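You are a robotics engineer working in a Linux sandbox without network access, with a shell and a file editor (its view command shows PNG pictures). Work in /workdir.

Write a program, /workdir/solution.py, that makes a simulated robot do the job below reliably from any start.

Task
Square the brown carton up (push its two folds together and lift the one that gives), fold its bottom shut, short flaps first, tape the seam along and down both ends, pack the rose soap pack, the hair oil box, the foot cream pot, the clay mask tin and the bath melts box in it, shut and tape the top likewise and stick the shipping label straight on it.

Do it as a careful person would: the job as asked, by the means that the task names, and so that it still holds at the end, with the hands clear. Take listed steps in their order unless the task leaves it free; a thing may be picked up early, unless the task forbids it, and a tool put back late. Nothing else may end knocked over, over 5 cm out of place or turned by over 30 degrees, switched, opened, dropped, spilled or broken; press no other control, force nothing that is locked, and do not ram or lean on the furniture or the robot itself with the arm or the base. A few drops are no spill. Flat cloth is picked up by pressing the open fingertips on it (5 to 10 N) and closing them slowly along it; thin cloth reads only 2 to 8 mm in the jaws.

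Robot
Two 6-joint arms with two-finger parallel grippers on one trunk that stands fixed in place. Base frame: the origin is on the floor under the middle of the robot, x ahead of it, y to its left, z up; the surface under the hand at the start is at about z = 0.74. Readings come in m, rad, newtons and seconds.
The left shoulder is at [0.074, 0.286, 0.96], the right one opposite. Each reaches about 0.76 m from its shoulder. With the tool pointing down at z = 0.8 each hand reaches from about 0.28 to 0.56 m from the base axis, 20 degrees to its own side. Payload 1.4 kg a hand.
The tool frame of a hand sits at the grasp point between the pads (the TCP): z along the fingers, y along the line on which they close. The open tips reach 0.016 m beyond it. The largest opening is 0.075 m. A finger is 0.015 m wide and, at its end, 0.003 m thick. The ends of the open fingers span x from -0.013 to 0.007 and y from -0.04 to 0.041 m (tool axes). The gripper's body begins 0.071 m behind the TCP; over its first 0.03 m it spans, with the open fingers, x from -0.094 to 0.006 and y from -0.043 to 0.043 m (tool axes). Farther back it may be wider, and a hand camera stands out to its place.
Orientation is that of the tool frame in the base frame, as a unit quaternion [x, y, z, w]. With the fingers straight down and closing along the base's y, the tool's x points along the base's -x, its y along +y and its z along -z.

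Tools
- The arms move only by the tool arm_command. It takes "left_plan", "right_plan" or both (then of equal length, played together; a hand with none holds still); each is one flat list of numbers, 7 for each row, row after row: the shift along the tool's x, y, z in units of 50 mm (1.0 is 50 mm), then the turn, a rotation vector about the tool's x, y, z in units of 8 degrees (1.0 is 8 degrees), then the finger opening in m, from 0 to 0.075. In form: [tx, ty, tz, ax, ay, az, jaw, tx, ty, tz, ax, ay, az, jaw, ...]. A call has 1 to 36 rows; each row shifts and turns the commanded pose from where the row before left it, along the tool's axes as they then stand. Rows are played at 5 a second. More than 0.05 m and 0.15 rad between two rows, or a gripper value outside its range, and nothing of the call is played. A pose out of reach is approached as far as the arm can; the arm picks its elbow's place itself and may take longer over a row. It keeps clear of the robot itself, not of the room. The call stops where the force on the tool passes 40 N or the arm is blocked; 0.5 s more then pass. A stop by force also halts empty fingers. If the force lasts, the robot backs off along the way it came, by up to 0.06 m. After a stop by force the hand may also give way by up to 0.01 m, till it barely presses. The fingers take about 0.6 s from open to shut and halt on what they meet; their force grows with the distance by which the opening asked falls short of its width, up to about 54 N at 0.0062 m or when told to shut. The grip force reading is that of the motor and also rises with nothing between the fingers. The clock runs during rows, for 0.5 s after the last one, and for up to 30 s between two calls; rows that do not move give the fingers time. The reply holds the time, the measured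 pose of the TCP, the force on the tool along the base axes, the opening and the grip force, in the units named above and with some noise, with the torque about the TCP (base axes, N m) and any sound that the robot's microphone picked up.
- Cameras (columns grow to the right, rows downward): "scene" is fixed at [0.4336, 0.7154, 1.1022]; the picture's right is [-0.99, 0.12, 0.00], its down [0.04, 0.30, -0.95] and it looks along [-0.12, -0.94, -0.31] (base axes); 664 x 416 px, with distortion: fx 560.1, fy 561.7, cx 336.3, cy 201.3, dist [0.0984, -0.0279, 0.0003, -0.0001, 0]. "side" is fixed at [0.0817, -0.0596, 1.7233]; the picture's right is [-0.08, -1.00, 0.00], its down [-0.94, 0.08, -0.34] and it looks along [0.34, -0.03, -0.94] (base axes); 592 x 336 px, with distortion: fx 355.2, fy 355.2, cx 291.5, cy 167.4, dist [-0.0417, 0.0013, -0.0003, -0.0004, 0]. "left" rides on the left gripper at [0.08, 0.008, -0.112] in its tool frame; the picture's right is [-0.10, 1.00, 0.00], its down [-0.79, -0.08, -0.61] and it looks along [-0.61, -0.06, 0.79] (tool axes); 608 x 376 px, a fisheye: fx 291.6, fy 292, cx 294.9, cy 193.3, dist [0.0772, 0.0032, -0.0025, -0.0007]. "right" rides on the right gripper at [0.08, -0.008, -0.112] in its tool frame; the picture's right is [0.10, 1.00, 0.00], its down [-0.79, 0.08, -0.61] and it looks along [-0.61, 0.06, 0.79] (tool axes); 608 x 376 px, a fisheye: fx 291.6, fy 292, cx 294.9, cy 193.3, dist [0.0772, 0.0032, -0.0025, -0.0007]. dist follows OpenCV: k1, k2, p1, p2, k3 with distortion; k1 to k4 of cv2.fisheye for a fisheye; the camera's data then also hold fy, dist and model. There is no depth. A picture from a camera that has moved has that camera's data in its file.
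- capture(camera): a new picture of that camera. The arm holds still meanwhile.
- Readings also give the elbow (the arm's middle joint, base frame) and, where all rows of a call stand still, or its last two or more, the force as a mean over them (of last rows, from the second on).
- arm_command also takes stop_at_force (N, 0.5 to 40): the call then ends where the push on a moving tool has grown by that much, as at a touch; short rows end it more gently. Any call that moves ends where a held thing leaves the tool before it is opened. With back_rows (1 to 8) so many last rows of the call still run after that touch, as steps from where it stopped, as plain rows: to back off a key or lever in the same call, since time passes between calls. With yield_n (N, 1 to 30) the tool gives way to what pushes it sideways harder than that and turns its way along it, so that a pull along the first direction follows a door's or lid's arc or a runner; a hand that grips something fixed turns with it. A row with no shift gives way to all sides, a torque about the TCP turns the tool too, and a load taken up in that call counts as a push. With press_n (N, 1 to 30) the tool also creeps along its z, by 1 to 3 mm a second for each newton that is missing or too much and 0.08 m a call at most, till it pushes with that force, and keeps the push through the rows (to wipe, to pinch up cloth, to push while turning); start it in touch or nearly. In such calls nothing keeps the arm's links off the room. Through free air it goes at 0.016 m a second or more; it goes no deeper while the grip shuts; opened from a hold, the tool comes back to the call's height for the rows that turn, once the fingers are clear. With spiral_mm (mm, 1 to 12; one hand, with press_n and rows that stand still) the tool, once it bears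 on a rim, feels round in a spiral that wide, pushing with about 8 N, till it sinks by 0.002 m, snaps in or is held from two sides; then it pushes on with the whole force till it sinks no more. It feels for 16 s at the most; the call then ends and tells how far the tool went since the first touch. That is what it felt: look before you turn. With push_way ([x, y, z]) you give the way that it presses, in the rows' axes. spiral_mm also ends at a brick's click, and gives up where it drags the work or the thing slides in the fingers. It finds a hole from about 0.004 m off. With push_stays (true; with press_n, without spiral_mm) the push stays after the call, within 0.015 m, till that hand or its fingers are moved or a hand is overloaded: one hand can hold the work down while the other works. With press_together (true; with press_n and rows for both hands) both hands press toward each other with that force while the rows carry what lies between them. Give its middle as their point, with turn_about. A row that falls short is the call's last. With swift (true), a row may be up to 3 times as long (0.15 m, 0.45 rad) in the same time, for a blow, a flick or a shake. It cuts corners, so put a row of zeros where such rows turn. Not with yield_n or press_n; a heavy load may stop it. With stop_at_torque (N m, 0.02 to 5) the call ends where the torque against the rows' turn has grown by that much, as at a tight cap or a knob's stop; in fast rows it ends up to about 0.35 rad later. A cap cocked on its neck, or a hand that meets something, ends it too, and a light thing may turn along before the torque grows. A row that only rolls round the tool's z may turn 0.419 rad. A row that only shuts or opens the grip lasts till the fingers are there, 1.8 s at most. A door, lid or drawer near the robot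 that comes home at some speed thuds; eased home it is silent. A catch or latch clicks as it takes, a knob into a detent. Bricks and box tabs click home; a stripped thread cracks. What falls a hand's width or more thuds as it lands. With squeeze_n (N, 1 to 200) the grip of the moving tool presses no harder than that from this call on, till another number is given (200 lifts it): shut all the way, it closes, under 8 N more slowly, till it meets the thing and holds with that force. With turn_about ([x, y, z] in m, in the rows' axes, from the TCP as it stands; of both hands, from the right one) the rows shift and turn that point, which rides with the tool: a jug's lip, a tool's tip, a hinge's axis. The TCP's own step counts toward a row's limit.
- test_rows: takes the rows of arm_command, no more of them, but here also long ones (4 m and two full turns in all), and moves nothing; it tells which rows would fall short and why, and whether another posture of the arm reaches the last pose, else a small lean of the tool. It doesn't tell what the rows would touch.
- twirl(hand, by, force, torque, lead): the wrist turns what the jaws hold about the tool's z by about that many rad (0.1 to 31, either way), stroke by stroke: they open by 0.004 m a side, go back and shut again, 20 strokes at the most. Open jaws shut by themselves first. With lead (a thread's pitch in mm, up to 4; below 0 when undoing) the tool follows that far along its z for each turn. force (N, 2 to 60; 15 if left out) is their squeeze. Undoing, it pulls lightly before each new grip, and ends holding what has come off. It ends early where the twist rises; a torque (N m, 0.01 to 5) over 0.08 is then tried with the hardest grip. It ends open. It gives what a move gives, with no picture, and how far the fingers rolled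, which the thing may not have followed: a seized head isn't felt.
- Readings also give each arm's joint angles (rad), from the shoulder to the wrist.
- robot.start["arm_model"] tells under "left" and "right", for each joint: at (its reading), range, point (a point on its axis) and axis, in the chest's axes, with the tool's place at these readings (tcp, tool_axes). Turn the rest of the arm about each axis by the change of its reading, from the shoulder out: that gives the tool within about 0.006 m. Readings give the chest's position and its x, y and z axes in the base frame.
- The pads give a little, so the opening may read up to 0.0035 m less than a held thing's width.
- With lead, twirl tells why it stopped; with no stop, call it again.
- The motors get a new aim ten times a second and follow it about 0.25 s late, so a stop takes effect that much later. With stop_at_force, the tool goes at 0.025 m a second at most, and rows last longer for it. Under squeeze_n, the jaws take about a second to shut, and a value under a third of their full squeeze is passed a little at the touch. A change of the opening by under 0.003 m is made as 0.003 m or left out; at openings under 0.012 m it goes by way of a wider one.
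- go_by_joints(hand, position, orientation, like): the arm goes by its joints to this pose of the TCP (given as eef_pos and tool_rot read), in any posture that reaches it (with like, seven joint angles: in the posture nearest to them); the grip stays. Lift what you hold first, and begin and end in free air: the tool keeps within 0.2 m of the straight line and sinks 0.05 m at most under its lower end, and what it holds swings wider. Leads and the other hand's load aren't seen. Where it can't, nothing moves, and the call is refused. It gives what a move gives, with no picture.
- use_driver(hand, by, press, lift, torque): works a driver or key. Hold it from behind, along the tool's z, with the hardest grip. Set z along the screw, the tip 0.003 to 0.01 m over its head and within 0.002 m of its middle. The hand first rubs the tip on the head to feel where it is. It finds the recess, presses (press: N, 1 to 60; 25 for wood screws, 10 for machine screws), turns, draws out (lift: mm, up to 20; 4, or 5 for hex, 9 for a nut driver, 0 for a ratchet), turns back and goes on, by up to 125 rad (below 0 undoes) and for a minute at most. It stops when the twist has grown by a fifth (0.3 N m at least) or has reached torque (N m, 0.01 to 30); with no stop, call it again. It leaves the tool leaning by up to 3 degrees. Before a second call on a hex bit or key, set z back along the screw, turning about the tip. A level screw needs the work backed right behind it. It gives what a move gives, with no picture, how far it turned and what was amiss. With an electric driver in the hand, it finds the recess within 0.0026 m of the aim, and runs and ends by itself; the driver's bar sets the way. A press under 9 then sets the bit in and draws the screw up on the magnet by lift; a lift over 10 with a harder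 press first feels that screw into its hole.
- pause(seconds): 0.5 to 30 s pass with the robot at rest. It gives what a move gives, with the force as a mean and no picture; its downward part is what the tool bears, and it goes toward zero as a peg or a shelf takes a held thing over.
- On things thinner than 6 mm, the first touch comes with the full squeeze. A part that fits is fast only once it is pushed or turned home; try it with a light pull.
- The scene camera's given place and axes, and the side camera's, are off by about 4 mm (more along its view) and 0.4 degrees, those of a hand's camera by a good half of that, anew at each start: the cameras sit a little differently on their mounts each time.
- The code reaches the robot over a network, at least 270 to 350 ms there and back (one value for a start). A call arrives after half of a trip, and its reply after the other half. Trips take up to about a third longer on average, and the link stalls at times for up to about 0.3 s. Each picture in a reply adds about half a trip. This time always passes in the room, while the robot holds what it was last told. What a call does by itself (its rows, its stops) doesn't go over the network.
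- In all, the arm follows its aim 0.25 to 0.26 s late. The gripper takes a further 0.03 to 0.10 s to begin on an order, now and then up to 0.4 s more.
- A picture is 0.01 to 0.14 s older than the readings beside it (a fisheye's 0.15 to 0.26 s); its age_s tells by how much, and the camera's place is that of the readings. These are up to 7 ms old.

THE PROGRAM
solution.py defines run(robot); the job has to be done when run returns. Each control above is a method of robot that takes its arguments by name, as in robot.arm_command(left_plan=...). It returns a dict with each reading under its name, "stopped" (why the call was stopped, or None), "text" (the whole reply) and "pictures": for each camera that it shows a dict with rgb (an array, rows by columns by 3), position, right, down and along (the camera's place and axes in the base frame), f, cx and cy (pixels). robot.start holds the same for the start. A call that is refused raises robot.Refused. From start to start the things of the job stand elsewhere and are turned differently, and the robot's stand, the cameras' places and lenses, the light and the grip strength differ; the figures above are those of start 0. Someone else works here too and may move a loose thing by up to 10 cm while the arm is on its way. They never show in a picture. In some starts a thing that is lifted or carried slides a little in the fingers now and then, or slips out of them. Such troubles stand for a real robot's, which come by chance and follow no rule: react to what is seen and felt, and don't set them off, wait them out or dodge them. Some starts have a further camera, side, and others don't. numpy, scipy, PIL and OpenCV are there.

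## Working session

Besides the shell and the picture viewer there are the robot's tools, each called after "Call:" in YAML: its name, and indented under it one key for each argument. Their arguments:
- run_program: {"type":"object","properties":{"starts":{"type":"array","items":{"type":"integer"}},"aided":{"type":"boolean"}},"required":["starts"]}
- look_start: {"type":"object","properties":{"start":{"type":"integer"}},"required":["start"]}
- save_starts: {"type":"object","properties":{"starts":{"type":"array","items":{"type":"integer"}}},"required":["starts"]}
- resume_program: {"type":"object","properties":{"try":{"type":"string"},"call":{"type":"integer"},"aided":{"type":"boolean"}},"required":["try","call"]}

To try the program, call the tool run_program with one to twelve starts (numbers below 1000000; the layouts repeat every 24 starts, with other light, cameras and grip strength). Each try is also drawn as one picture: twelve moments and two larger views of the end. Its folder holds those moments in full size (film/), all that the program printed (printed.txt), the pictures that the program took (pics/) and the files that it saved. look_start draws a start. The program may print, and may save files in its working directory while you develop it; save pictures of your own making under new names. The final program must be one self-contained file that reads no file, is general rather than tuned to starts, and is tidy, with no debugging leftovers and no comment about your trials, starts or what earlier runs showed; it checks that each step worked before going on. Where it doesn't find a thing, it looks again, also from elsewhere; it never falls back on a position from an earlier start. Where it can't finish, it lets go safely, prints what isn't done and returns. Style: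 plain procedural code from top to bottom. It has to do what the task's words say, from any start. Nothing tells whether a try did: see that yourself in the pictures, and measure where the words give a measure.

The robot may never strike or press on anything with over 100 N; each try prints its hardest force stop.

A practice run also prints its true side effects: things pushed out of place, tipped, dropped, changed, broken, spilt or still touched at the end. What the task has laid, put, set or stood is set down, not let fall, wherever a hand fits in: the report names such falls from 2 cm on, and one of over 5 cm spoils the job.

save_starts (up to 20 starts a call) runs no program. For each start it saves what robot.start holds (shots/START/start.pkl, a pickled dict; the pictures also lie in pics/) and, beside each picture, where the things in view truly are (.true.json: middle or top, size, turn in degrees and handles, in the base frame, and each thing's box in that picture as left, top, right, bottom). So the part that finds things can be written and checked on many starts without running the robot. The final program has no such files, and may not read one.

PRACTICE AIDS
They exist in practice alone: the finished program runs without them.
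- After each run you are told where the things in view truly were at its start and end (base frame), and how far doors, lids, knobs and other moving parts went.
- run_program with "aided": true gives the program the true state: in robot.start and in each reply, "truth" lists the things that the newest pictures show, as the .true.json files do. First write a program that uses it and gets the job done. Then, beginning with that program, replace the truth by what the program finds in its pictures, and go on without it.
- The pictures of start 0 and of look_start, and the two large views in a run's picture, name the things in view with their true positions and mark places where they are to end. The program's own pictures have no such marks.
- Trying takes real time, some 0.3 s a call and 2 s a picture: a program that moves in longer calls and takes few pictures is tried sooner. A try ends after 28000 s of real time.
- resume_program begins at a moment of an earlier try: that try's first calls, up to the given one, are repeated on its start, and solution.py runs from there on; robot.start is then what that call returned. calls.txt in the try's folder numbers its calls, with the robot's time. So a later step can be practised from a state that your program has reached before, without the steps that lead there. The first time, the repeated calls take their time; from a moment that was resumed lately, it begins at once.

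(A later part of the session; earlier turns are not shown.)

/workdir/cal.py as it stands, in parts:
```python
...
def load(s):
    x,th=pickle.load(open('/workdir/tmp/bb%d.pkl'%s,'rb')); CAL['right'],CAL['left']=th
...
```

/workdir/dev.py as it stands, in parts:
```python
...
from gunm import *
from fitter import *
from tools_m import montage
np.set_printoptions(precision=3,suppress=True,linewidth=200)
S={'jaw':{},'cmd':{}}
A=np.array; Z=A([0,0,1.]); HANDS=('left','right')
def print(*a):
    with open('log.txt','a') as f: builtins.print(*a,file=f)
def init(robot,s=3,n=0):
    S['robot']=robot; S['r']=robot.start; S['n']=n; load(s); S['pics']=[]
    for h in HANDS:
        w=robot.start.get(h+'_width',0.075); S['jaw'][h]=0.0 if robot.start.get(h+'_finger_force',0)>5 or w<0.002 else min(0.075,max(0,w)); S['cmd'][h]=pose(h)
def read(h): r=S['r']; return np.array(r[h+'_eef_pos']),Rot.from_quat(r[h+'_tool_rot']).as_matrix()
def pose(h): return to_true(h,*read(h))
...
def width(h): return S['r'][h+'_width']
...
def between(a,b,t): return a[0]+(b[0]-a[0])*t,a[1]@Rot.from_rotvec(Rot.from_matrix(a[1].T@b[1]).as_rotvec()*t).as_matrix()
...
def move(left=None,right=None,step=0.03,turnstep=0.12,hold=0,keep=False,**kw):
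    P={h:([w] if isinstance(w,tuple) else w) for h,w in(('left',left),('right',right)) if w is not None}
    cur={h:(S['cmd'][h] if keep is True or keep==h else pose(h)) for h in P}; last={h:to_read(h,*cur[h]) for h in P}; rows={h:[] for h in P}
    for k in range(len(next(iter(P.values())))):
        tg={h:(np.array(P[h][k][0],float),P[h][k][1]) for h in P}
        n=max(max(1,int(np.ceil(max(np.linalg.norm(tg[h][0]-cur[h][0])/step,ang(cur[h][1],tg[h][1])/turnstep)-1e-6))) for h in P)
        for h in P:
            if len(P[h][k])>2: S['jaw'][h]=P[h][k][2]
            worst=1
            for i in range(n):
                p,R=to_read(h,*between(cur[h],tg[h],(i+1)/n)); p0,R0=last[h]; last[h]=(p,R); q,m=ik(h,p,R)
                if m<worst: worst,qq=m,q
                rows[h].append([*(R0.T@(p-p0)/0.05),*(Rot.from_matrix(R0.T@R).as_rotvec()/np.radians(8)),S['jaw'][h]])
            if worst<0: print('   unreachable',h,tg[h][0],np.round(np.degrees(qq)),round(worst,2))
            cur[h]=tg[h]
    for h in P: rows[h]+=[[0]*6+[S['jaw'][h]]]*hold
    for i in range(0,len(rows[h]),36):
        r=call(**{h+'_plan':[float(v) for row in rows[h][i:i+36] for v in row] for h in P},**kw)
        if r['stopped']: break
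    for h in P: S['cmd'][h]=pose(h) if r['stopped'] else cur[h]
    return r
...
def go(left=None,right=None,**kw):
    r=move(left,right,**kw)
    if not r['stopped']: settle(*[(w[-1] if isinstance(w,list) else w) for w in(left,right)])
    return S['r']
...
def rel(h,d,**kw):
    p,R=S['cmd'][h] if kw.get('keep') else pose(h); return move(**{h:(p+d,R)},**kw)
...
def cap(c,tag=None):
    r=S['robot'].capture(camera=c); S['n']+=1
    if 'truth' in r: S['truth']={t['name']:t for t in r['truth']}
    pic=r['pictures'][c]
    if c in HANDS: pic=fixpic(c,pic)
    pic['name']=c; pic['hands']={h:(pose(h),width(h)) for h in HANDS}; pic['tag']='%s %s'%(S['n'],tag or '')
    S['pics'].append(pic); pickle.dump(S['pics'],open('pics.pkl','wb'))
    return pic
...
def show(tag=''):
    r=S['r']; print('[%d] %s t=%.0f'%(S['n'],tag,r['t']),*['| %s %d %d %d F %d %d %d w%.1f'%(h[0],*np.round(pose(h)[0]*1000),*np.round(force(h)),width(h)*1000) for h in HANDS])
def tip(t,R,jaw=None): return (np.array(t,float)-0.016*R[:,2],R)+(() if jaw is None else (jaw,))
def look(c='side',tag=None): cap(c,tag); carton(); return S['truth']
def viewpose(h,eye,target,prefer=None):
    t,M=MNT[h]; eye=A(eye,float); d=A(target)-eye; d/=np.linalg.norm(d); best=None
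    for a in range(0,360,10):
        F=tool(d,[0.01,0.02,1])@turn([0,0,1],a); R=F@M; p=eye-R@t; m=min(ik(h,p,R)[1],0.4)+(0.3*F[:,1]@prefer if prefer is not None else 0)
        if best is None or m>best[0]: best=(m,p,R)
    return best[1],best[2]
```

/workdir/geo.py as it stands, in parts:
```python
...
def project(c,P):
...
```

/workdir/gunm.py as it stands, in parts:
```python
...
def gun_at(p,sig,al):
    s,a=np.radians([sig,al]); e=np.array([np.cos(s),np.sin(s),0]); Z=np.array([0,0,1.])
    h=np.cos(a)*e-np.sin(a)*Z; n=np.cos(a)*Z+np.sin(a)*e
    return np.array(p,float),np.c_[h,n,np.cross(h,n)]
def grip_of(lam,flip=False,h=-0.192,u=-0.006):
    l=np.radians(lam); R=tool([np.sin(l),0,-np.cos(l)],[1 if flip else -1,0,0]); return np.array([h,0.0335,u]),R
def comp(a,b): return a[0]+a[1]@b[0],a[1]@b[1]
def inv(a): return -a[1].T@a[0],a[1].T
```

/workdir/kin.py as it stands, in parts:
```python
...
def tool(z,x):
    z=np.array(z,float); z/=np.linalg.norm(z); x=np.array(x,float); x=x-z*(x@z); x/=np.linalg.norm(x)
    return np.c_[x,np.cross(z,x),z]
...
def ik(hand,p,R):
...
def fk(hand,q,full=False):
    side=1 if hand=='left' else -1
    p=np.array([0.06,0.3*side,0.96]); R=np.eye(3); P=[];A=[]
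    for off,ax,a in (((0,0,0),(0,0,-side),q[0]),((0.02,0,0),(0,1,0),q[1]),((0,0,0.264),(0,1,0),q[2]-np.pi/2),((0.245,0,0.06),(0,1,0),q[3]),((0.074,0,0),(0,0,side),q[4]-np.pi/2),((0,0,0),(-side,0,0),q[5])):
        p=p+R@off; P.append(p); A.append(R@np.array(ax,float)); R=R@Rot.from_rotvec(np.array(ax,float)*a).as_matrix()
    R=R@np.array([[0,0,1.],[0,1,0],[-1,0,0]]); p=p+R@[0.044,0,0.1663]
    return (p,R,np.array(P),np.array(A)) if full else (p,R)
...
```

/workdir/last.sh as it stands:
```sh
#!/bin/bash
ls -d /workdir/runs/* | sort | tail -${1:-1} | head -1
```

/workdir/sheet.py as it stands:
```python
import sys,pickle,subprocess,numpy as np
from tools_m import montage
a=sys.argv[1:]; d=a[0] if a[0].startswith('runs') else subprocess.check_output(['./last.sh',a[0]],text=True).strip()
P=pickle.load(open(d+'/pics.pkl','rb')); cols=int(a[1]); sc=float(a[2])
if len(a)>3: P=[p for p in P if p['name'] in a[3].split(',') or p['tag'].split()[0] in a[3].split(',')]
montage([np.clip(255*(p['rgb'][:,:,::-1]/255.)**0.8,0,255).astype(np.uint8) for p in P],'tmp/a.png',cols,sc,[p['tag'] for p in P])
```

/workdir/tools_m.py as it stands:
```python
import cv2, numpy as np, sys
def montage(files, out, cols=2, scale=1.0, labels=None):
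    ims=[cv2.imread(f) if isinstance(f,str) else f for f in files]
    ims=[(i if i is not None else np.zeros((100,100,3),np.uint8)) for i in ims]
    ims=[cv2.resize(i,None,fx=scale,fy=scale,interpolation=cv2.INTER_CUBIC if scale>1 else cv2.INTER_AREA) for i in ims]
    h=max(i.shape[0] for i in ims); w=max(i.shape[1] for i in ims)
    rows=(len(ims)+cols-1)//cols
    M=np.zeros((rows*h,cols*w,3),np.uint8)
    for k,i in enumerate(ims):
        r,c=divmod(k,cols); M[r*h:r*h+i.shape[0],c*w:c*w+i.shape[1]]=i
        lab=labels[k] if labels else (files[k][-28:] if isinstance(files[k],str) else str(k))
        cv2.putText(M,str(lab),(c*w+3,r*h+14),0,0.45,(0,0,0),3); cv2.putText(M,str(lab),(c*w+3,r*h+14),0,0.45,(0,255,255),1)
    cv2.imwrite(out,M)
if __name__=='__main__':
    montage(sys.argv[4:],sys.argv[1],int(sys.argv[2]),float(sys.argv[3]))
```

Call:
run_program:
  starts: [3]
  aided: true

```text
start 3: the program ran to its end; ended at 47 s after 30 calls; force stops 0; side effects: order gun is still touched; picture: runs/011_start3/film.png
truly, at the start (base frame, m): brown carton middle [0.375, -0.105, 0.742], turned -90.0 degrees; rose soap pack middle [0.257, 0.204, 0.754], turned 66.0 degrees; brown carton inside top [0.333, -0.105, 0.818], turned -90.0 degrees; hair oil box middle [0.394, 0.24, 0.757], turned -119.0 degrees; foot cream pot middle [0.347, 0.14, 0.759], turned 87.0 degrees; clay mask tin middle [0.451, 0.057, 0.754], turned 37.0 degrees; bath melts box middle [0.544, 0.042, 0.758], turned -46.0 degrees; shipping label middle [0.522, 0.182, 0.815], turned -78.0 degrees; purple face cloth middle [0.302, 0.435, 0.768], its own corners [[0.325, 0.547, 0.743], [0.36, 0.43, 0.745], [0.268, 0.32, 0.743], [0.366, 0.452, 0.786]], 21% lying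 open; brown carton left bottom flap middle [0.293, -0.075, 0.748], turned to 0.0 degrees (shut 90.0, open 0.0); brown carton front bottom flap middle [0.289, -0.105, 0.742], turned to 0.0 degrees (shut 90.0, open 0.0); brown carton left wall middle [0.375, -0.075, 0.748], turned to 2.0 degrees (shut 90.0, open 0.0); brown carton back bottom flap middle [0.289, -0.255, 0.751], turned to 0.0 degrees (shut 90.0, open 0.0); brown carton left top flap middle [0.457, -0.075, 0.748], turned to 0.0 degrees (shut 90.0, open 0.0); brown carton back wall middle [0.375, -0.255, 0.751], turned to 178.0 degrees (shut 90.0, open 0.0); brown carton front top flap middle [0.461, -0.105, 0.742], turned to 0.0 degrees (shut 90.0, open 0.0)
truly, at the end (base frame, m): brown carton middle [0.375, -0.105, 0.742], turned -90.0 degrees; rose soap pack middle [0.257, 0.204, 0.754], turned 66.0 degrees; brown carton inside top [0.333, -0.105, 0.818], turned -90.0 degrees; hair oil box middle [0.394, 0.24, 0.757], turned -119.0 degrees; foot cream pot middle [0.347, 0.14, 0.759], turned 87.0 degrees; clay mask tin middle [0.451, 0.057, 0.754], turned 37.0 degrees; bath melts box middle [0.544, 0.042, 0.758], turned -46.0 degrees; shipping label middle [0.522, 0.182, 0.815], turned -78.0 degrees; teal tape gun middle [0.387, -0.248, 0.988], turned -60.0 degrees; brown carton left top flap middle [0.457, -0.075, 0.748], turned to 0.0 degrees (shut 90.0, open 0.0); brown carton front top flap middle [0.461, -0.105, 0.742], turned to 0.0 degrees (shut 90.0, open 0.0); brown carton left wall middle [0.375, -0.075, 0.748], turned to 2.0 degrees (shut 90.0, open 0.0); brown carton left bottom flap middle [0.293, -0.075, 0.748], turned to 0.0 degrees (shut 90.0, open 0.0); brown carton front bottom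 flap middle [0.289, -0.105, 0.742], turned to 0.0 degrees (shut 90.0, open 0.0); brown carton back wall middle [0.375, -0.255, 0.751], turned to 178.0 degrees (shut 90.0, open 0.0); label feeder middle [0.548, 0.187, 0.777], turned -78.0 degrees
truly, parts that move: brown carton left bottom flap turns from 90 (shut) to 0 (open) degrees: 0 at the start, 0 to 0 on the way, 0 at the end; brown carton front bottom flap turns from 90 (shut) to 0 (open) degrees: 0 at the start, 0 to 0 on the way, 0 at the end; brown carton left wall turns from 90 (shut) to 0 (open) degrees: 2 at the start, 2 to 2 on the way, 2 at the end; brown carton back bottom flap turns from 90 (shut) to 0 (open) degrees: 0 at the start, 0 to 0 on the way, 0 at the end; brown carton left top flap turns from 90 (shut) to 0 (open) degrees: 0 at the start, 0 to 0 on the way, 0 at the end; brown carton back wall turns from 90 (shut) to 0 (open) degrees: 178 at the start, 178 to 178 on the way, 178 at the end; brown carton front top flap turns from 90 (shut) to 0 (open) degrees: 0 at the start, 0 to 0 on the way, 0 at the end; brown carton back top flap turns from 90 (shut) to 0 (open) degrees: 0 at the start, 0 to 0 on the way, 0 at the end
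```

```bash
cd /workdir && cat $(./last.sh)/log.txt; python3 sheet.py 1 3 0.8 left,right,scene
```

```text
[-43.177  34.638 122.939  18.377  72.147 114.543]
[5]  t=16 | l 453 -23 918 F -3 3 -1 w0.0 | r 373 -479 862 F 0 -3 -1 w75.1
   gun {'name': 'teal tape gun', 'centre': [0.408, -0.442, 0.769], 'size': [0.307, 0.125, 0.058], 'yaw': 15.0, 'tilt': 0, 'foot_top_z': [0.74, 0.798], 'handles': [[0.323, -0.484, 0.769]]}
[10]  t=21 | l 453 -24 918 F -1 2 0 w0.0 | r 376 -481 762 F 1 1 -1 w75.1
[12] gripped t=23 | l 453 -24 918 F -2 2 0 w0.0 | r 375 -481 763 F 0 2 0 w22.0
   gun {'name': 'teal tape gun', 'centre': [0.411, -0.448, 0.769], 'size': [0.307, 0.125, 0.058], 'yaw': 25.0, 'tilt': 0, 'foot_top_z': [0.74, 0.798], 'handles': [[0.333, -0.503, 0.769]]}
[15] lift t=25 | l 453 -24 918 F -2 0 0 w0.0 | r 368 -483 785 F 0 0 -6 w22.0
   gun {'name': 'teal tape gun', 'centre': [0.403, -0.448, 0.788], 'size': [0.307, 0.125, 0.058], 'yaw': 25.0, 'tilt': 3, 'foot_top_z': [0.752, 0.825], 'handles': [[0.325, -0.503, 0.793]]}
[20] lift t=30 | l 454 -24 917 F -1 1 0 w0.0 | r 372 -476 913 F 0 -1 -3 w21.7
   gun {'name': 'teal tape gun', 'centre': [0.408, -0.444, 0.918], 'size': [0.307, 0.125, 0.058], 'yaw': 25.0, 'tilt': 1, 'foot_top_z': [0.886, 0.951], 'handles': [[0.33, -0.499, 0.92]]}
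[25] up t=43 | l 454 -24 917 F -1 1 0 w0.0 | r 370 -198 1011 F -1 -2 -4 w21.7
   gun {'name': 'teal tape gun', 'centre': [0.387, -0.248, 0.988], 'size': [0.307, 0.125, 0.058], 'yaw': -60.0, 'tilt': 90, 'foot_top_z': [0.837, 1.139], 'handles': [[0.348, -0.179, 1.04]]}
t: 46.4
left_eef_pos: [0.4554, -0.0288, 0.9189]
left_tool_rot: [0.682, 0.688, -0.082, 0.233]
left_force: [0.0, 0.6, 0.3]
left_mean force: [-0.56, 0.37, 0.31]
left_torque: [0.04, 0.03, 0.06]
left_width: 0.0
left_finger_force: 40.7
left_joint angles: [0.691, 0.658, 0.0, 1.227, 0.796, 1.372, -0.824]
left_elbow: [0.1999, 0.1839, 1.169]
right_eef_pos: [0.381, -0.206, 0.995]
right_tool_rot: [-0.412, 0.691, -0.169, 0.569]
right_force: [-0.3, -0.3, -3.7]
right_mean force: [0.29, -0.66, -3.02]
right_torque: [0.26, 0.2, 0.06]
right_width: 0.0217
right_finger_force: 53.2
right_joint angles: [0.483, -0.541, 0.0, 2.723, -0.304, 1.796, -0.754]
right_elbow: [-0.043, -0.354, 1.186]
chest position: [0.0001, 0.0, 0.96]
chest axes: [[1.0, 0.0, -0.0001], [0.0, 1.0, 0.0], [0.0001, 0.0, 1.0]]
```

View /workdir/tmp/a.png

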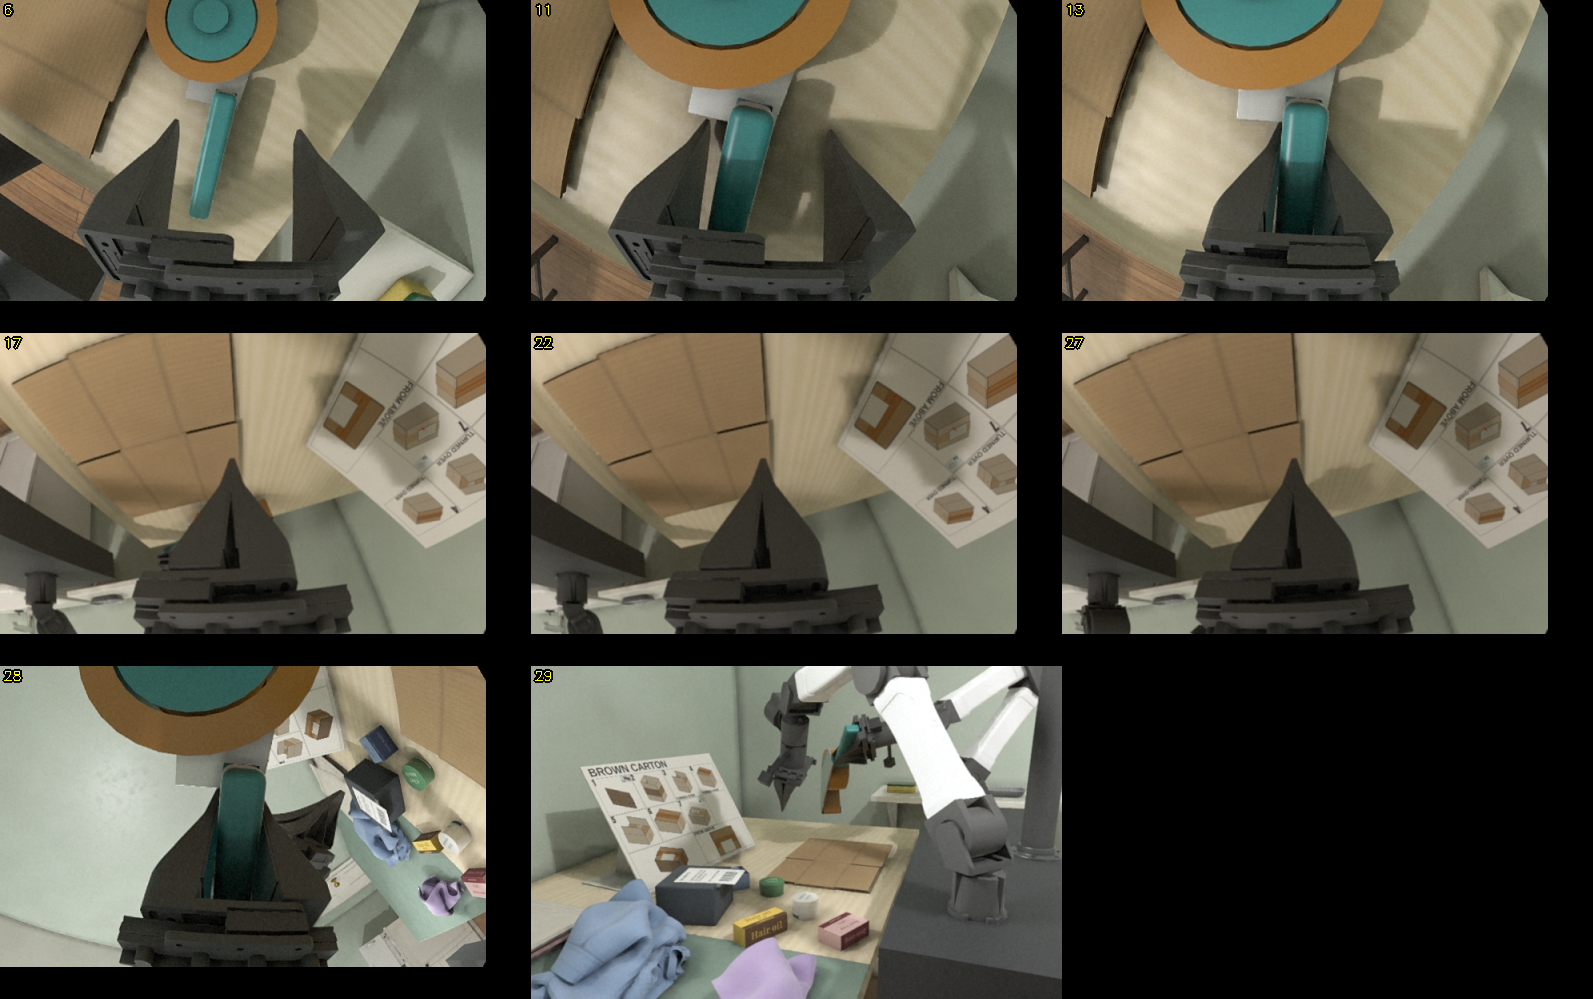

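```bash
cd /workdir && sed -i 's/d=np.array(target)-eye/XX/; s/F=tool(d,\[0.01,0.02,1\])@turn(\[0,0,1\],a); R=F@M/F=tool(d,[0.01,0.02,1])@turn([0,0,1],a)@turn([1,0,0],-18); R=F@M/' dev.py && cat > solution.py <<'E'
import sys; sys.path.insert(0,'/workdir')
from dev import *
g=grip_of(20,True,h=-0.195,u=-0.008)
def sh(t):
    show(t); G=comp(pose('right'),inv(g)); print('     roller',G[0],'alpha %.0f'%np.degrees(np.arctan2(-G[1][2,0],G[1][2,1])))
def run(robot):
    init(robot,n=30)
    RL=tool([0.3,-0.5,-1],[-1,0,0]); e=A([0.5,-0.866,0])
    go(left=tip([0.47,-0.03,0.80],RL)); move(left=tip([0.47,-0.03,0.74],RL),stop_at_force=9); rel('left',-0.005*Z); show()
    p=A([0.43,-0.32,0.765]); U=lambda p,al:comp(gun_at(p,-60,al),g)
    go(right=U(p+0.02*Z,45)); sh('above')
    move(right=U(p-0.01*Z,45),stop_at_force=9); sh('touch')
    move(right=U(p-0.006*Z,45)); sh('press'); cap('scene')
    for k in range(1,5):
        move(right=U(p-0.006*Z-0.02*k*e,45),step=0.01,keep=True); sh('pull')
    look('scene'); look('side'); p=p-0.08*e
    for al in(60,75,90,105,120,135):
        move(right=U(p-0.006*Z,al),keep=True,turnstep=0.07); sh('tilt'); cap('scene',al)
    look('side')
    for k in range(1,4):
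        move(right=U(p+0.012*k*(Z*0.3-e),135),step=0.01,keep=True); sh('pull'); cap('scene')
    move(right=U(p+0.08*Z-0.04*e,120),step=0.01,keep=True); sh('lift'); cap('scene'); look('side')
E
```

```text
(no output)
```

Call:
resume_program:
  try: "runs/011_start3"
  call: 30
  aided: true

```text
start 3: the program ran to its end; ended at 93 s after 39 calls; force stops 0; side effects: order carton left top is still touched; order gun is still touched; picture: runs/012_start3/film.png
truly, at the start (base frame, m): brown carton middle [0.375, -0.105, 0.742], turned -90.0 degrees; rose soap pack middle [0.257, 0.204, 0.754], turned 66.0 degrees; brown carton inside top [0.333, -0.105, 0.818], turned -90.0 degrees; hair oil box middle [0.394, 0.24, 0.757], turned -119.0 degrees; foot cream pot middle [0.347, 0.14, 0.759], turned 87.0 degrees; clay mask tin middle [0.451, 0.057, 0.754], turned 37.0 degrees; bath melts box middle [0.544, 0.042, 0.758], turned -46.0 degrees; shipping label middle [0.522, 0.182, 0.815], turned -78.0 degrees; purple face cloth middle [0.302, 0.435, 0.768], its own corners [[0.325, 0.547, 0.743], [0.36, 0.43, 0.745], [0.268, 0.32, 0.743], [0.366, 0.452, 0.786]], 21% lying open; brown carton left bottom flap middle [0.293, -0.075, 0.748], turned to 0.0 degrees (shut 90.0, open 0.0); brown carton front bottom flap middle [0.289, -0.105, 0.742], turned to 0.0 degrees (shut 90.0, open 0.0); brown carton left wall middle [0.375, -0.075, 0.748], turned to 2.0 degrees (shut 90.0, open 0.0); brown carton back bottom flap middle [0.289, -0.255, 0.751], turned to 0.0 degrees (shut 90.0, open 0.0); brown carton left top flap middle [0.457, -0.075, 0.748], turned to 0.0 degrees (shut 90.0, open 0.0); brown carton back wall middle [0.375,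 -0.255, 0.751], turned to 178.0 degrees (shut 90.0, open 0.0); brown carton front top flap middle [0.461, -0.105, 0.742], turned to 0.0 degrees (shut 90.0, open 0.0)
truly, at the end (base frame, m): brown carton middle [0.377, -0.109, 0.742], turned -91.0 degrees; rose soap pack middle [0.257, 0.204, 0.754], turned 66.0 degrees; brown carton inside top [0.335, -0.109, 0.819], turned -91.0 degrees; hair oil box middle [0.394, 0.24, 0.757], turned -119.0 degrees; foot cream pot middle [0.347, 0.14, 0.759], turned 87.0 degrees; clay mask tin middle [0.451, 0.057, 0.754], turned 37.0 degrees; bath melts box middle [0.544, 0.042, 0.758], turned -46.0 degrees; shipping label middle [0.522, 0.182, 0.815], turned -78.0 degrees; brown carton left top flap middle [0.46, -0.08, 0.748], turned to 0.4 degrees (shut 90.0, open 0.0); brown carton front top flap middle [0.464, -0.11, 0.742], turned to -0.0 degrees (shut 90.0, open 0.0); teal tape gun middle [0.428, -0.323, 0.947], turned 114.0 degrees; brown carton left wall middle [0.378, -0.079, 0.748], turned to 2.0 degrees (shut 90.0, open 0.0); brown carton left bottom flap middle [0.295, -0.078, 0.748], turned to 0.0 degrees (shut 90.0, open 0.0); brown carton front bottom flap middle [0.291, -0.108, 0.742], turned to -0.0 degrees (shut 90.0, open 0.0); brown carton back top flap middle [0.462, -0.26, 0.751], turned to 0.4 degrees (shut 90.0, open 0.0); label feeder middle [0.548, 0.187, 0.777], turned -78.0 degrees
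truly, parts that move: brown carton left bottom flap turns from 90 (shut) to 0 (open) degrees: 0 at the start, 0 to 0 on the way, 0 at the end; brown carton front bottom flap turns from 90 (shut) to 0 (open) degrees: 0 at the start, 0 to 0 on the way, -0 at the end; brown carton left wall turns from 90 (shut) to 0 (open) degrees: 2 at the start, 2 to 2 on the way, 2 at the end; brown carton back bottom flap turns from 90 (shut) to 0 (open) degrees: 0 at the start, 0 to 0 on the way, 0 at the end; brown carton left top flap turns from 90 (shut) to 0 (open) degrees: 0 at the start, 0 to 0.4 on the way, 0.4 at the end; brown carton back wall turns from 90 (shut) to 0 (open) degrees: 178 at the start, 178 to 178 on the way, 178 at the end; brown carton front top flap turns from 90 (shut) to 0 (open) degrees: 0 at the start, 0 to 0 on the way, -0 at the end; brown carton back top flap turns from 90 (shut) to 0 (open) degrees: 0 at the start, 0 to 0.4 on the way, 0.4 at the end
```

```bash
cd /workdir && cat $(./last.sh)/log.txt; cat > crop.py <<'E'
import sys,pickle,subprocess,numpy as np
from tools_m import montage
from geo import *
a=sys.argv[1:]; d=a[0] if a[0].startswith('runs') else subprocess.check_output(['./last.sh',a[0]],text=True).strip()
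P=pickle.load(open(d+'/pics.pkl','rb')); cols=int(a[1]); sc=float(a[2]); c=np.array(eval(a[3])); w,h=eval(a[4])
if len(a)>5: P=[p for p in P if p['name'] in a[5].split(',') or p['tag'].split()[0] in a[5].split(',')]
ims=[]
for p in P:
    u=project(p,c); ims.append(np.clip(255*(cv2.getRectSubPix(p['rgb'],(w,h),(round(u[0])+0.5*(w%2==0),round(u[1])+0.5*(h%2==0)))[:,:,::-1]/255.)**0.8,0,255).astype(np.uint8))
montage(ims,'tmp/a.png',cols,sc,[p['tag'] for p in P])
E
python3 crop.py 1 5 2 0.41,-0.27,0.80 160,130
```

```text
[35]  t=56 | l 466 -27 762 F -4 5 14 w0.0 | r 370 -199 1013 F -1 0 -3 w21.7
[38] above t=60 | l 466 -28 762 F -3 5 13 w0.0 | r 380 -214 950 F 1 0 -6 w21.7
     roller [ 0.434 -0.316  0.789] alpha 45
[39] touch t=62 | l 466 -28 762 F -3 5 13 w0.0 | r 382 -218 924 F 0 0 0 w21.7
     roller [ 0.437 -0.326  0.767] alpha 43
[40] press t=63 | l 467 -28 762 F -3 5 12 w0.0 | r 382 -218 927 F -1 0 -4 w21.7
     roller [ 0.436 -0.322  0.767] alpha 44
[42] pull t=65 | l 467 -28 761 F -3 5 13 w0.0 | r 373 -198 927 F 2 0 -5 w21.7
     roller [ 0.429 -0.3    0.767] alpha 44
[43] pull t=66 | l 467 -28 761 F -3 4 12 w0.0 | r 364 -183 927 F 0 -1 -4 w21.7
     roller [ 0.42  -0.285  0.767] alpha 44
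[44] pull t=68 | l 467 -28 761 F -4 5 12 w0.0 | r 354 -166 925 F -1 -3 -1 w21.7
     roller [ 0.41  -0.271  0.767] alpha 43
[45] pull t=69 | l 467 -28 761 F -2 5 14 w0.0 | r 344 -147 928 F -1 -2 -2 w21.7
     roller [ 0.401 -0.249  0.768] alpha 44
   carton [0.377, -0.108, 0.742] -90.0 0 bB=0 fB=0 lB=0 fT=0 lT=0 bW=178 lW=2
   carton [0.377, -0.108, 0.742] -90.0 0 bB=0 fB=0 lB=0 fT=0 lT=0 bW=178 lW=2
[48] tilt t=72 | l 467 -28 761 F -3 5 12 w0.0 | r 365 -193 951 F 0 1 -4 w21.7
     roller [ 0.399 -0.259  0.767] alpha 58
[50] tilt t=74 | l 467 -28 761 F -2 5 12 w0.0 | r 388 -236 965 F -3 0 -3 w21.7
     roller [ 0.396 -0.259  0.768] alpha 73
[52] tilt t=76 | l 467 -29 761 F -3 6 12 w0.0 | r 415 -281 964 F -2 2 -2 w21.7
     roller [ 0.4   -0.256  0.768] alpha 89
[54] tilt t=78 | l 467 -29 762 F -4 5 12 w0.0 | r 439 -323 950 F -3 2 -2 w21.7
     roller [ 0.399 -0.255  0.768] alpha 104
[56] tilt t=80 | l 467 -29 762 F -2 5 12 w0.0 | r 466 -360 924 F -3 2 -4 w21.7
     roller [ 0.404 -0.255  0.768] alpha 118
[58] tilt t=83 | l 467 -29 762 F -2 4 11 w0.0 | r 485 -387 892 F -2 1 4 w21.7
     roller [ 0.404 -0.249  0.775] alpha 134
   carton [0.377, -0.109, 0.742] -91.0 0 fB=0 lB=0 bT=0 fT=0 lT=0 bW=178 lW=2
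[61] pull t=85 | l 467 -29 762 F -1 4 12 w0.0 | r 480 -378 894 F 3 -2 -4 w21.7
     roller [ 0.399 -0.242  0.775] alpha 133
[63] pull t=87 | l 467 -29 762 F -3 4 12 w0.0 | r 474 -369 897 F 3 -2 -6 w21.7
     roller [ 0.393 -0.233  0.776] alpha 133
[65] pull t=88 | l 467 -29 762 F -3 4 12 w0.0 | r 466 -359 900 F 2 -3 -6 w21.7
     roller [ 0.386 -0.224  0.779] alpha 133
[67] lift t=92 | l 468 -29 762 F -2 4 11 w0.0 | r 439 -325 1007 F 0 0 -7 w21.7
     roller [ 0.376 -0.217  0.853] alpha 119
   carton [0.377, -0.109, 0.742] -91.0 0 fB=0 lB=0 bT=0 fT=0 lT=0 lW=2
```

View /workdir/tmp/a.png

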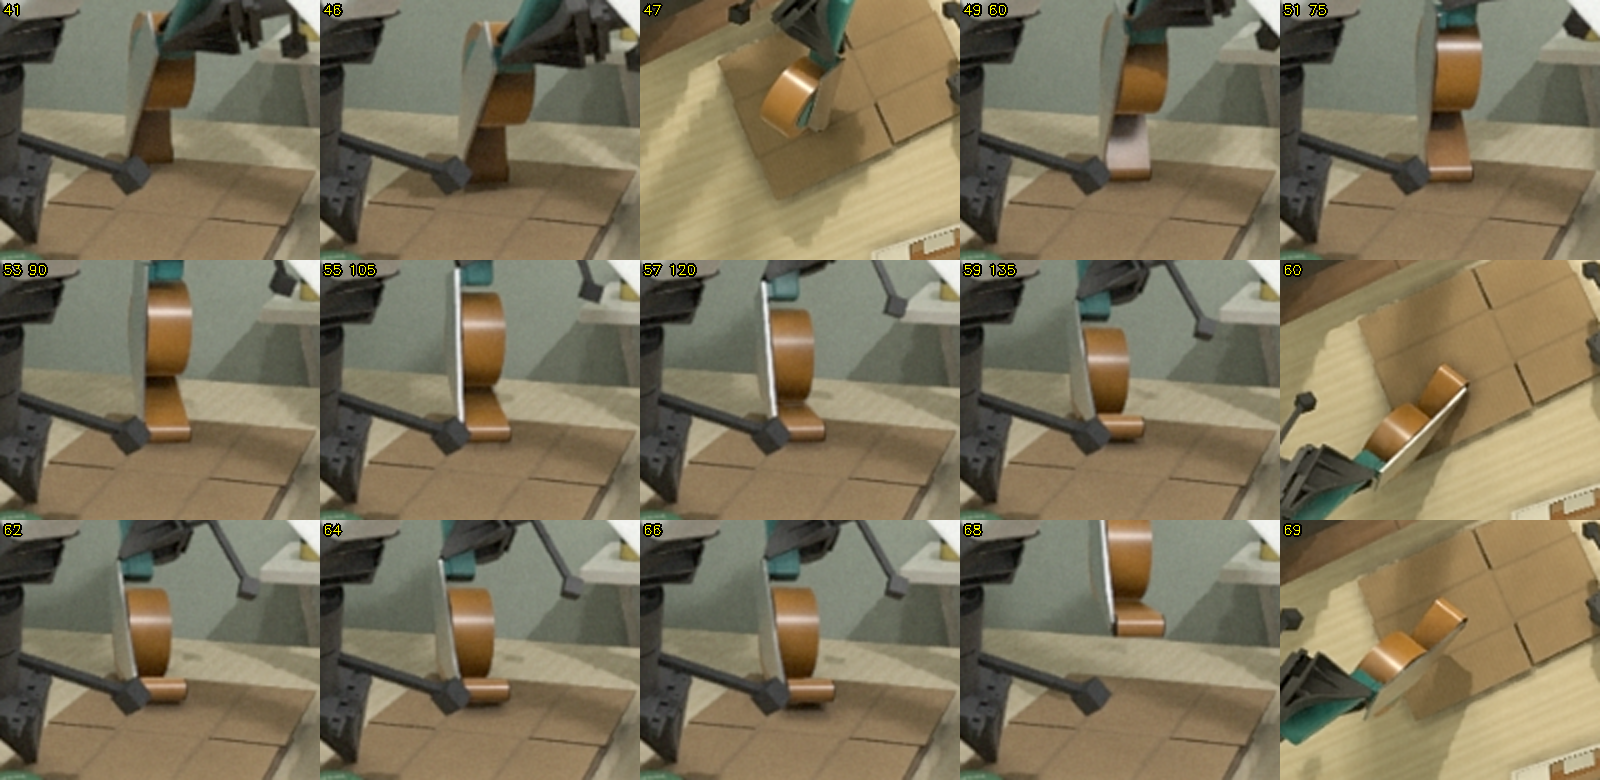

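```bash
cd /workdir && cat > solution.py <<'E'
import sys; sys.path.insert(0,'/workdir')
from dev import *
g=grip_of(20,True,h=-0.195,u=-0.008)
def sh(t):
    show(t); G=comp(pose('right'),inv(g)); print('     roller',G[0],'alpha %.0f'%np.degrees(np.arctan2(-G[1][2,0],G[1][2,1])),'axle z %.3f'%G[1][2,2],S['r']['right_torque'])
def run(robot):
    init(robot,n=30)
    go(left=viewpose('left',[0.47,-0.08,0.90],[0.41,-0.28,0.76])); e=A([0.5,-0.866,0])
    p=A([0.43,-0.32,0.765]); U=lambda p,al:comp(gun_at(p,-60,al),g)
    go(right=U(p+0.02*Z,45)); sh('above')
    for d in(0.01,0.02,0.03):
        move(right=U(p-d*Z,45),keep=True,step=0.01); sh('press')
    cap('left')
    for k in range(1,5):
        move(right=U(p-0.03*Z-0.02*k*e,45),step=0.01,keep=True); sh('pull')
    look('left'); look('side'); p=p-0.08*e
    move(right=U(p+0.02*Z,45),step=0.01,keep=True); sh('lift'); look('left'); look('side')
E
```

```text
(no output)
```

Call:
resume_program:
  try: "runs/011_start3"
  call: 30
  aided: true

```text
start 3: the program ran to its end; ended at 67 s after 19 calls; force stops 1, the hardest at 58 N; side effects: order gun is still touched; picture: runs/013_start3/film.png
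truly, at the start (base frame, m): brown carton middle [0.375, -0.105, 0.742], turned -90.0 degrees; rose soap pack middle [0.257, 0.204, 0.754], turned 66.0 degrees; brown carton inside top [0.333, -0.105, 0.818], turned -90.0 degrees; hair oil box middle [0.394, 0.24, 0.757], turned -119.0 degrees; foot cream pot middle [0.347, 0.14, 0.759], turned 87.0 degrees; clay mask tin middle [0.451, 0.057, 0.754], turned 37.0 degrees; bath melts box middle [0.544, 0.042, 0.758], turned -46.0 degrees; shipping label middle [0.522, 0.182, 0.815], turned -78.0 degrees; purple face cloth middle [0.302, 0.435, 0.768], its own corners [[0.325, 0.547, 0.743], [0.36, 0.43, 0.745], [0.268, 0.32, 0.743], [0.366, 0.452, 0.786]], 21% lying open; brown carton left bottom flap middle [0.293, -0.075, 0.748], turned to 0.0 degrees (shut 90.0, open 0.0); brown carton front bottom flap middle [0.289, -0.105, 0.742], turned to 0.0 degrees (shut 90.0, open 0.0); brown carton left wall middle [0.375, -0.075, 0.748], turned to 2.0 degrees (shut 90.0, open 0.0); brown carton back bottom flap middle [0.289, -0.255, 0.751], turned to 0.0 degrees (shut 90.0, open 0.0); brown carton left top flap middle [0.457, -0.075, 0.748], turned to 0.0 degrees (shut 90.0, open 0.0); brown carton back wall middle [0.375, -0.255, 0.751], turned to 178.0 degrees (shut 90.0, open 0.0); brown carton front top flap middle [0.461, -0.105, 0.742], turned to 0.0 degrees (shut 90.0, open 0.0)
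truly, at the end (base frame, m): brown carton middle [0.375, -0.105, 0.742], turned -90.0 degrees; rose soap pack middle [0.257, 0.204, 0.754], turned 66.0 degrees; brown carton inside top [0.333, -0.105, 0.818], turned -90.0 degrees; hair oil box middle [0.394, 0.24, 0.757], turned -119.0 degrees; foot cream pot middle [0.347, 0.14, 0.759], turned 87.0 degrees; clay mask tin middle [0.451, 0.057, 0.754], turned 37.0 degrees; bath melts box middle [0.544, 0.042, 0.758], turned -46.0 degrees; shipping label middle [0.522, 0.182, 0.815], turned -78.0 degrees; teal tape gun middle [0.358, -0.238, 0.907], turned -67.0 degrees; brown carton left wall middle [0.375, -0.075, 0.748], turned to 2.0 degrees (shut 90.0, open 0.0); brown carton front top flap middle [0.461, -0.105, 0.742], turned to 0.0 degrees (shut 90.0, open 0.0); brown carton front bottom flap middle [0.289, -0.105, 0.742], turned to 0.0 degrees (shut 90.0, open 0.0); brown carton left top flap middle [0.457, -0.075, 0.748], turned to 0.0 degrees (shut 90.0, open 0.0); brown carton back wall middle [0.375, -0.255, 0.751], turned to 178.0 degrees (shut 90.0, open 0.0); brown carton left bottom flap middle [0.293, -0.075, 0.748], turned to 0.0 degrees (shut 90.0, open 0.0); brown carton back top flap middle [0.461, -0.255, 0.751], turned to 0.0 degrees (shut 90.0, open 0.0)
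truly, parts that move: brown carton left bottom flap turns from 90 (shut) to 0 (open) degrees: 0 at the start, 0 to 0 on the way, 0 at the end; brown carton front bottom flap turns from 90 (shut) to 0 (open) degrees: 0 at the start, 0 to 0 on the way, 0 at the end; brown carton left wall turns from 90 (shut) to 0 (open) degrees: 2 at the start, 2 to 2 on the way, 2 at the end; brown carton back bottom flap turns from 90 (shut) to 0 (open) degrees: 0 at the start, 0 to 0 on the way, 0 at the end; brown carton left top flap turns from 90 (shut) to 0 (open) degrees: 0 at the start, 0 to 0 on the way, 0 at the end; brown carton back wall turns from 90 (shut) to 0 (open) degrees: 178 at the start, 178 to 178 on the way, 178 at the end; brown carton front top flap turns from 90 (shut) to 0 (open) degrees: 0 at the start, 0 to 0 on the way, 0 at the end; brown carton back top flap turns from 90 (shut) to 0 (open) degrees: 0 at the start, 0 to 0 on the way, 0 at the end
```

```bash
cd /workdir && cat $(./last.sh)/log.txt; python3 crop.py 1 3 2 0.41,-0.27,0.79 260,180
```

```text
[36] above t=54 | l 417 -180 833 F 6 -8 -11 w0.0 | r 385 -209 963 F -5 9 9 w21.7
     roller [ 0.451 -0.304  0.802] alpha 45 axle z -0.081 [0.49, 0.19, 0.06]
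[37] press t=56 | l 418 -173 825 F 8 -7 -16 w0.0 | r 386 -208 947 F -8 9 13 w21.7
     roller [ 0.461 -0.299  0.788] alpha 44 axle z -0.140 [0.5, 0.26, 0.23]
[38] press t=57 | l 420 -171 824 F 9 -9 -18 w0.0 | r 386 -207 945 F -10 9 14 w21.7
     roller [ 0.466 -0.296  0.787] alpha 44 axle z -0.167 [0.48, 0.29, 0.1]
[39] press t=58 | l 419 -169 822 F 11 -10 -20 w0.0 | r 386 -206 942 F -11 13 15 w21.7
     roller [ 0.47  -0.293  0.785] alpha 43 axle z -0.196 [0.5, 0.32, 0.08]
[41] pull t=60 | l 413 -164 817 F 6 -6 -18 w0.0 | r 378 -203 936 F -4 3 12 w21.7
     roller [ 0.454 -0.298  0.78 ] alpha 43 axle z -0.173 [0.45, 0.2, 0.25]
[42] pull t=61 | l 406 -159 813 F 2 -2 -17 w0.0 | r 371 -197 933 F 0 0 13 w21.7
     roller [ 0.438 -0.3    0.778] alpha 42 axle z -0.164 [0.37, 0.11, 0.2]
[43] pull t=62 | l 398 -153 809 F -2 3 -18 w0.0 | r 363 -192 930 F 4 -5 13 w21.7
     roller [ 0.422 -0.301  0.775] alpha 42 axle z -0.145 [0.39, 0.03, 0.2]
[44] pull t=63 | l 389 -146 804 F -5 10 -18 w0.0 | r 353 -185 925 F 8 -13 14 w21.7
     roller [ 0.4  -0.3   0.77] alpha 42 axle z -0.129 [0.52, -0.1, 0.42]
   carton [0.375, -0.105, 0.742] -90.0 0 fB=0 lB=0 bT=0 fT=0 lT=0 bW=178 lW=2
   carton [0.375, -0.105, 0.742] -90.0 0 fB=0 lB=0 bT=0 fT=0 lT=0 bW=178 lW=2
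   STOPPED stopped in row 5 (left hand): the force on the tool passed its limit at 58 N (the readings
[47] lift t=66 | l 378 -144 801 F -3 5 -4 w0.0 | r 348 -186 932 F 0 -2 2 w21.7
     roller [ 0.382 -0.297  0.771] alpha 44 axle z -0.066 [0.43, 0.18, 0.01]
   carton [0.375, -0.105, 0.742] -90.0 0 fB=0 lB=0 bT=0 fT=0 lT=0 bW=178 lW=2
   carton [0.375, -0.105, 0.742] -90.0 0 fB=0 lB=0 bT=0 fT=0 lT=0 bW=178 lW=2
```

View /workdir/tmp/a.png

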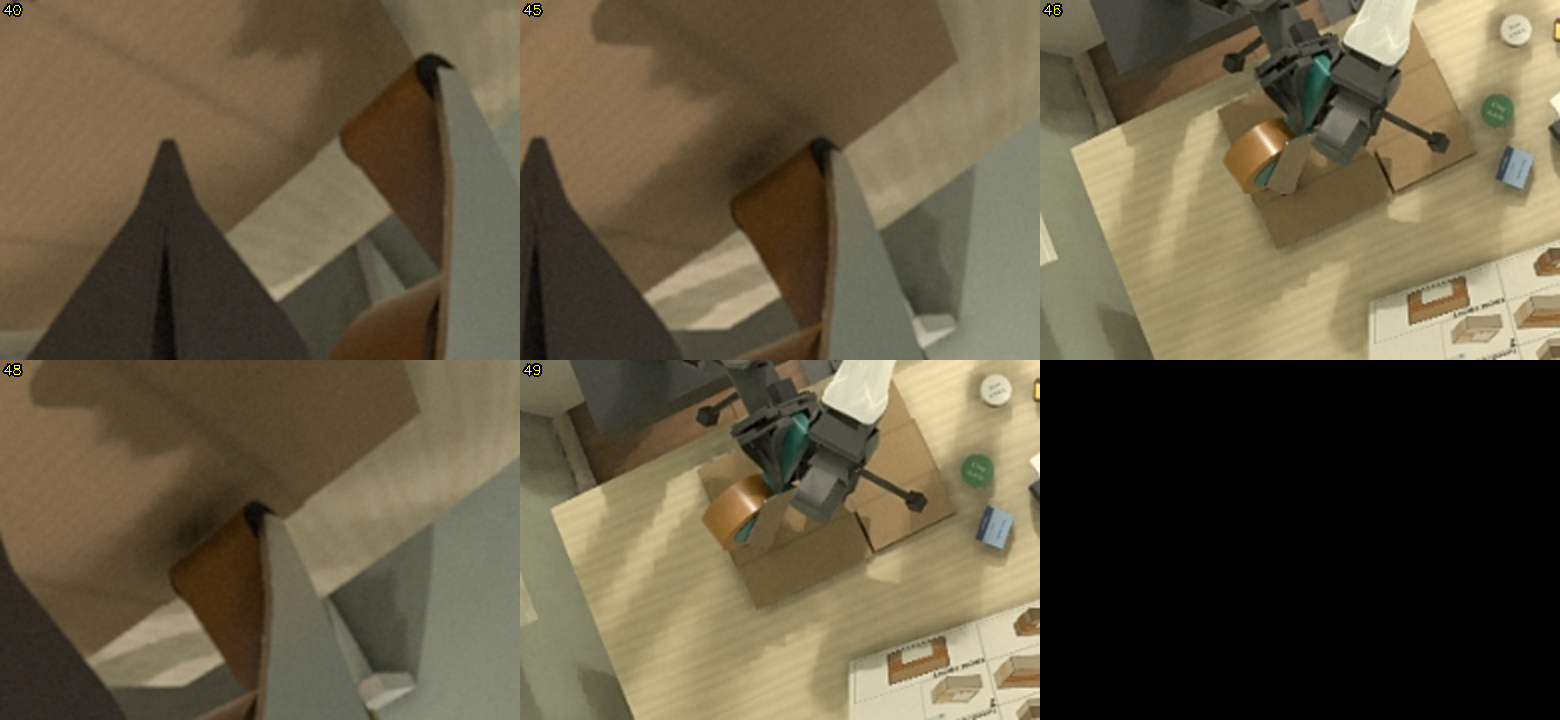

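```bash
cd /workdir && cat > body.py <<'E'
import numpy as np
from kin import *
from scipy.spatial.distance import cdist
def rod(a,b,r,r2=None):
    a,b=np.array(a,float),np.array(b,float); n=int(np.ceil(np.linalg.norm(b-a)/min(r,r2 or r)))+1
    return np.c_[np.linspace(a,b,n),np.linspace(r,r2 or r,n)]
def hand_balls(w):
    B=[]
    for s in(1,-1):
        y=lambda t:s*(w/2+t)
        B+=[rod((0,y(0),0.011),(0,y(0.012),-0.055),0.007,0.014),rod((-0.002,y(0),0.011),(-0.042,y(0.008),-0.04),0.007,0.014),rod((-0.042,y(0.01),-0.045),(-0.08,y(0.014),-0.06),0.014),rod((-0.02,y(0.012),-0.055),(-0.04,y(0.012),-0.055),0.015)]
    for y in(-0.025,0,0.025): B.append(rod((-0.074,y,-0.083),(-0.014,y,-0.083),0.023))
    B+=[rod((-0.044,0,-0.11),(-0.044,0,-0.18),0.038),rod((0.0,0,-0.125),(0.07,0,-0.122),0.011),[[0.085,0,-0.119,0.022]]]
    return np.vstack(B)
def put(B,T): return np.c_[B[:,:3]@T[1].T+T[0],B[:,3]]
def arm_balls(h,T):
    _,_,P,_=fk(h,ik(h,T[0],T[1])[0],True)
    return np.vstack([rod(P[1],P[2],0.05),rod(P[2],P[3],0.045),rod(P[3],P[4],0.045)])
GUN_BALLS=np.vstack([rod((-0.175,0.033,0),(-0.283,0.033,0),0.018),rod((0,0,-0.02),(0,0,0.015),0.013),rod((-0.02,0.015,-0.01),(-0.06,0.03,-0.01),0.022),rod((-0.02,0.015,0.01),(-0.06,0.03,0.01),0.02)]+[[[-0.105+0.034*np.cos(t),0.06+0.034*np.sin(t),u,0.021] for t in np.arange(10)*0.628 for u in(-0.012,0.008)]])
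def gap(a,b): return (cdist(a[:,:3],b[:,:3])-a[:,3:]-b[:,3]).min()
def whole(h,T,w,held=None):
    B=[put(hand_balls(w),T),arm_balls(h,T)]
    if held is not None: B.append(put(held,T))
    return np.vstack(B)
E
python3 - <<'E'
s=open('/workdir/dev.py').read()
s=s.replace("from fitter import *","from fitter import *\nfrom body import *").replace("S={'jaw':{},'cmd':{}}","S={'jaw':{},'cmd':{},'held':{}}")
s=s.replace("""            cur[h]=tg[h]
    for h in P: rows""","""        for t in np.linspace(0,1,n+1)[1:]:
            B=[whole(h,between(cur[h],tg[h],t) if h in P else pose(h),S['jaw'][h] if S['jaw'][h]>0 else min(width(h),0.03),S['held'].get(h)) for h in HANDS]; least=min(least,gap(*B))
        cur=tg
    if least<0.01: print('   CLOSE hands %.3f'%least)
    if least<-0.012 and not S.get('dare'): raise RuntimeError('collision')
    for h in P: rows""").replace("rows={h:[] for h in P}\n","rows={h:[] for h in P}; least=1\n")
s=s.replace("m=min(ik(h,p,R)[1],0.4)+","o=HANDS[h=='left']; m=min(ik(h,p,R)[1],0.4)+20*min(0,gap(whole(h,(p,R),0.02),whole(o,pose(o),0.02,S['held'].get(o)))-0.04)+")
open('/workdir/dev.py','w').write(s)
s=open('/workdir/solution.py').read()
s=s.replace("    go(left=viewpose('left',[0.47,-0.08,0.90],[0.41,-0.28,0.76])); e=","    S['held']['right']=put(GUN_BALLS,inv(g)); go(left=viewpose('left',[0.52,0.10,0.93],[0.41,-0.28,0.76])); e=")
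open('/workdir/solution.py','w').write(s)
E
```

```text
(no output)
```

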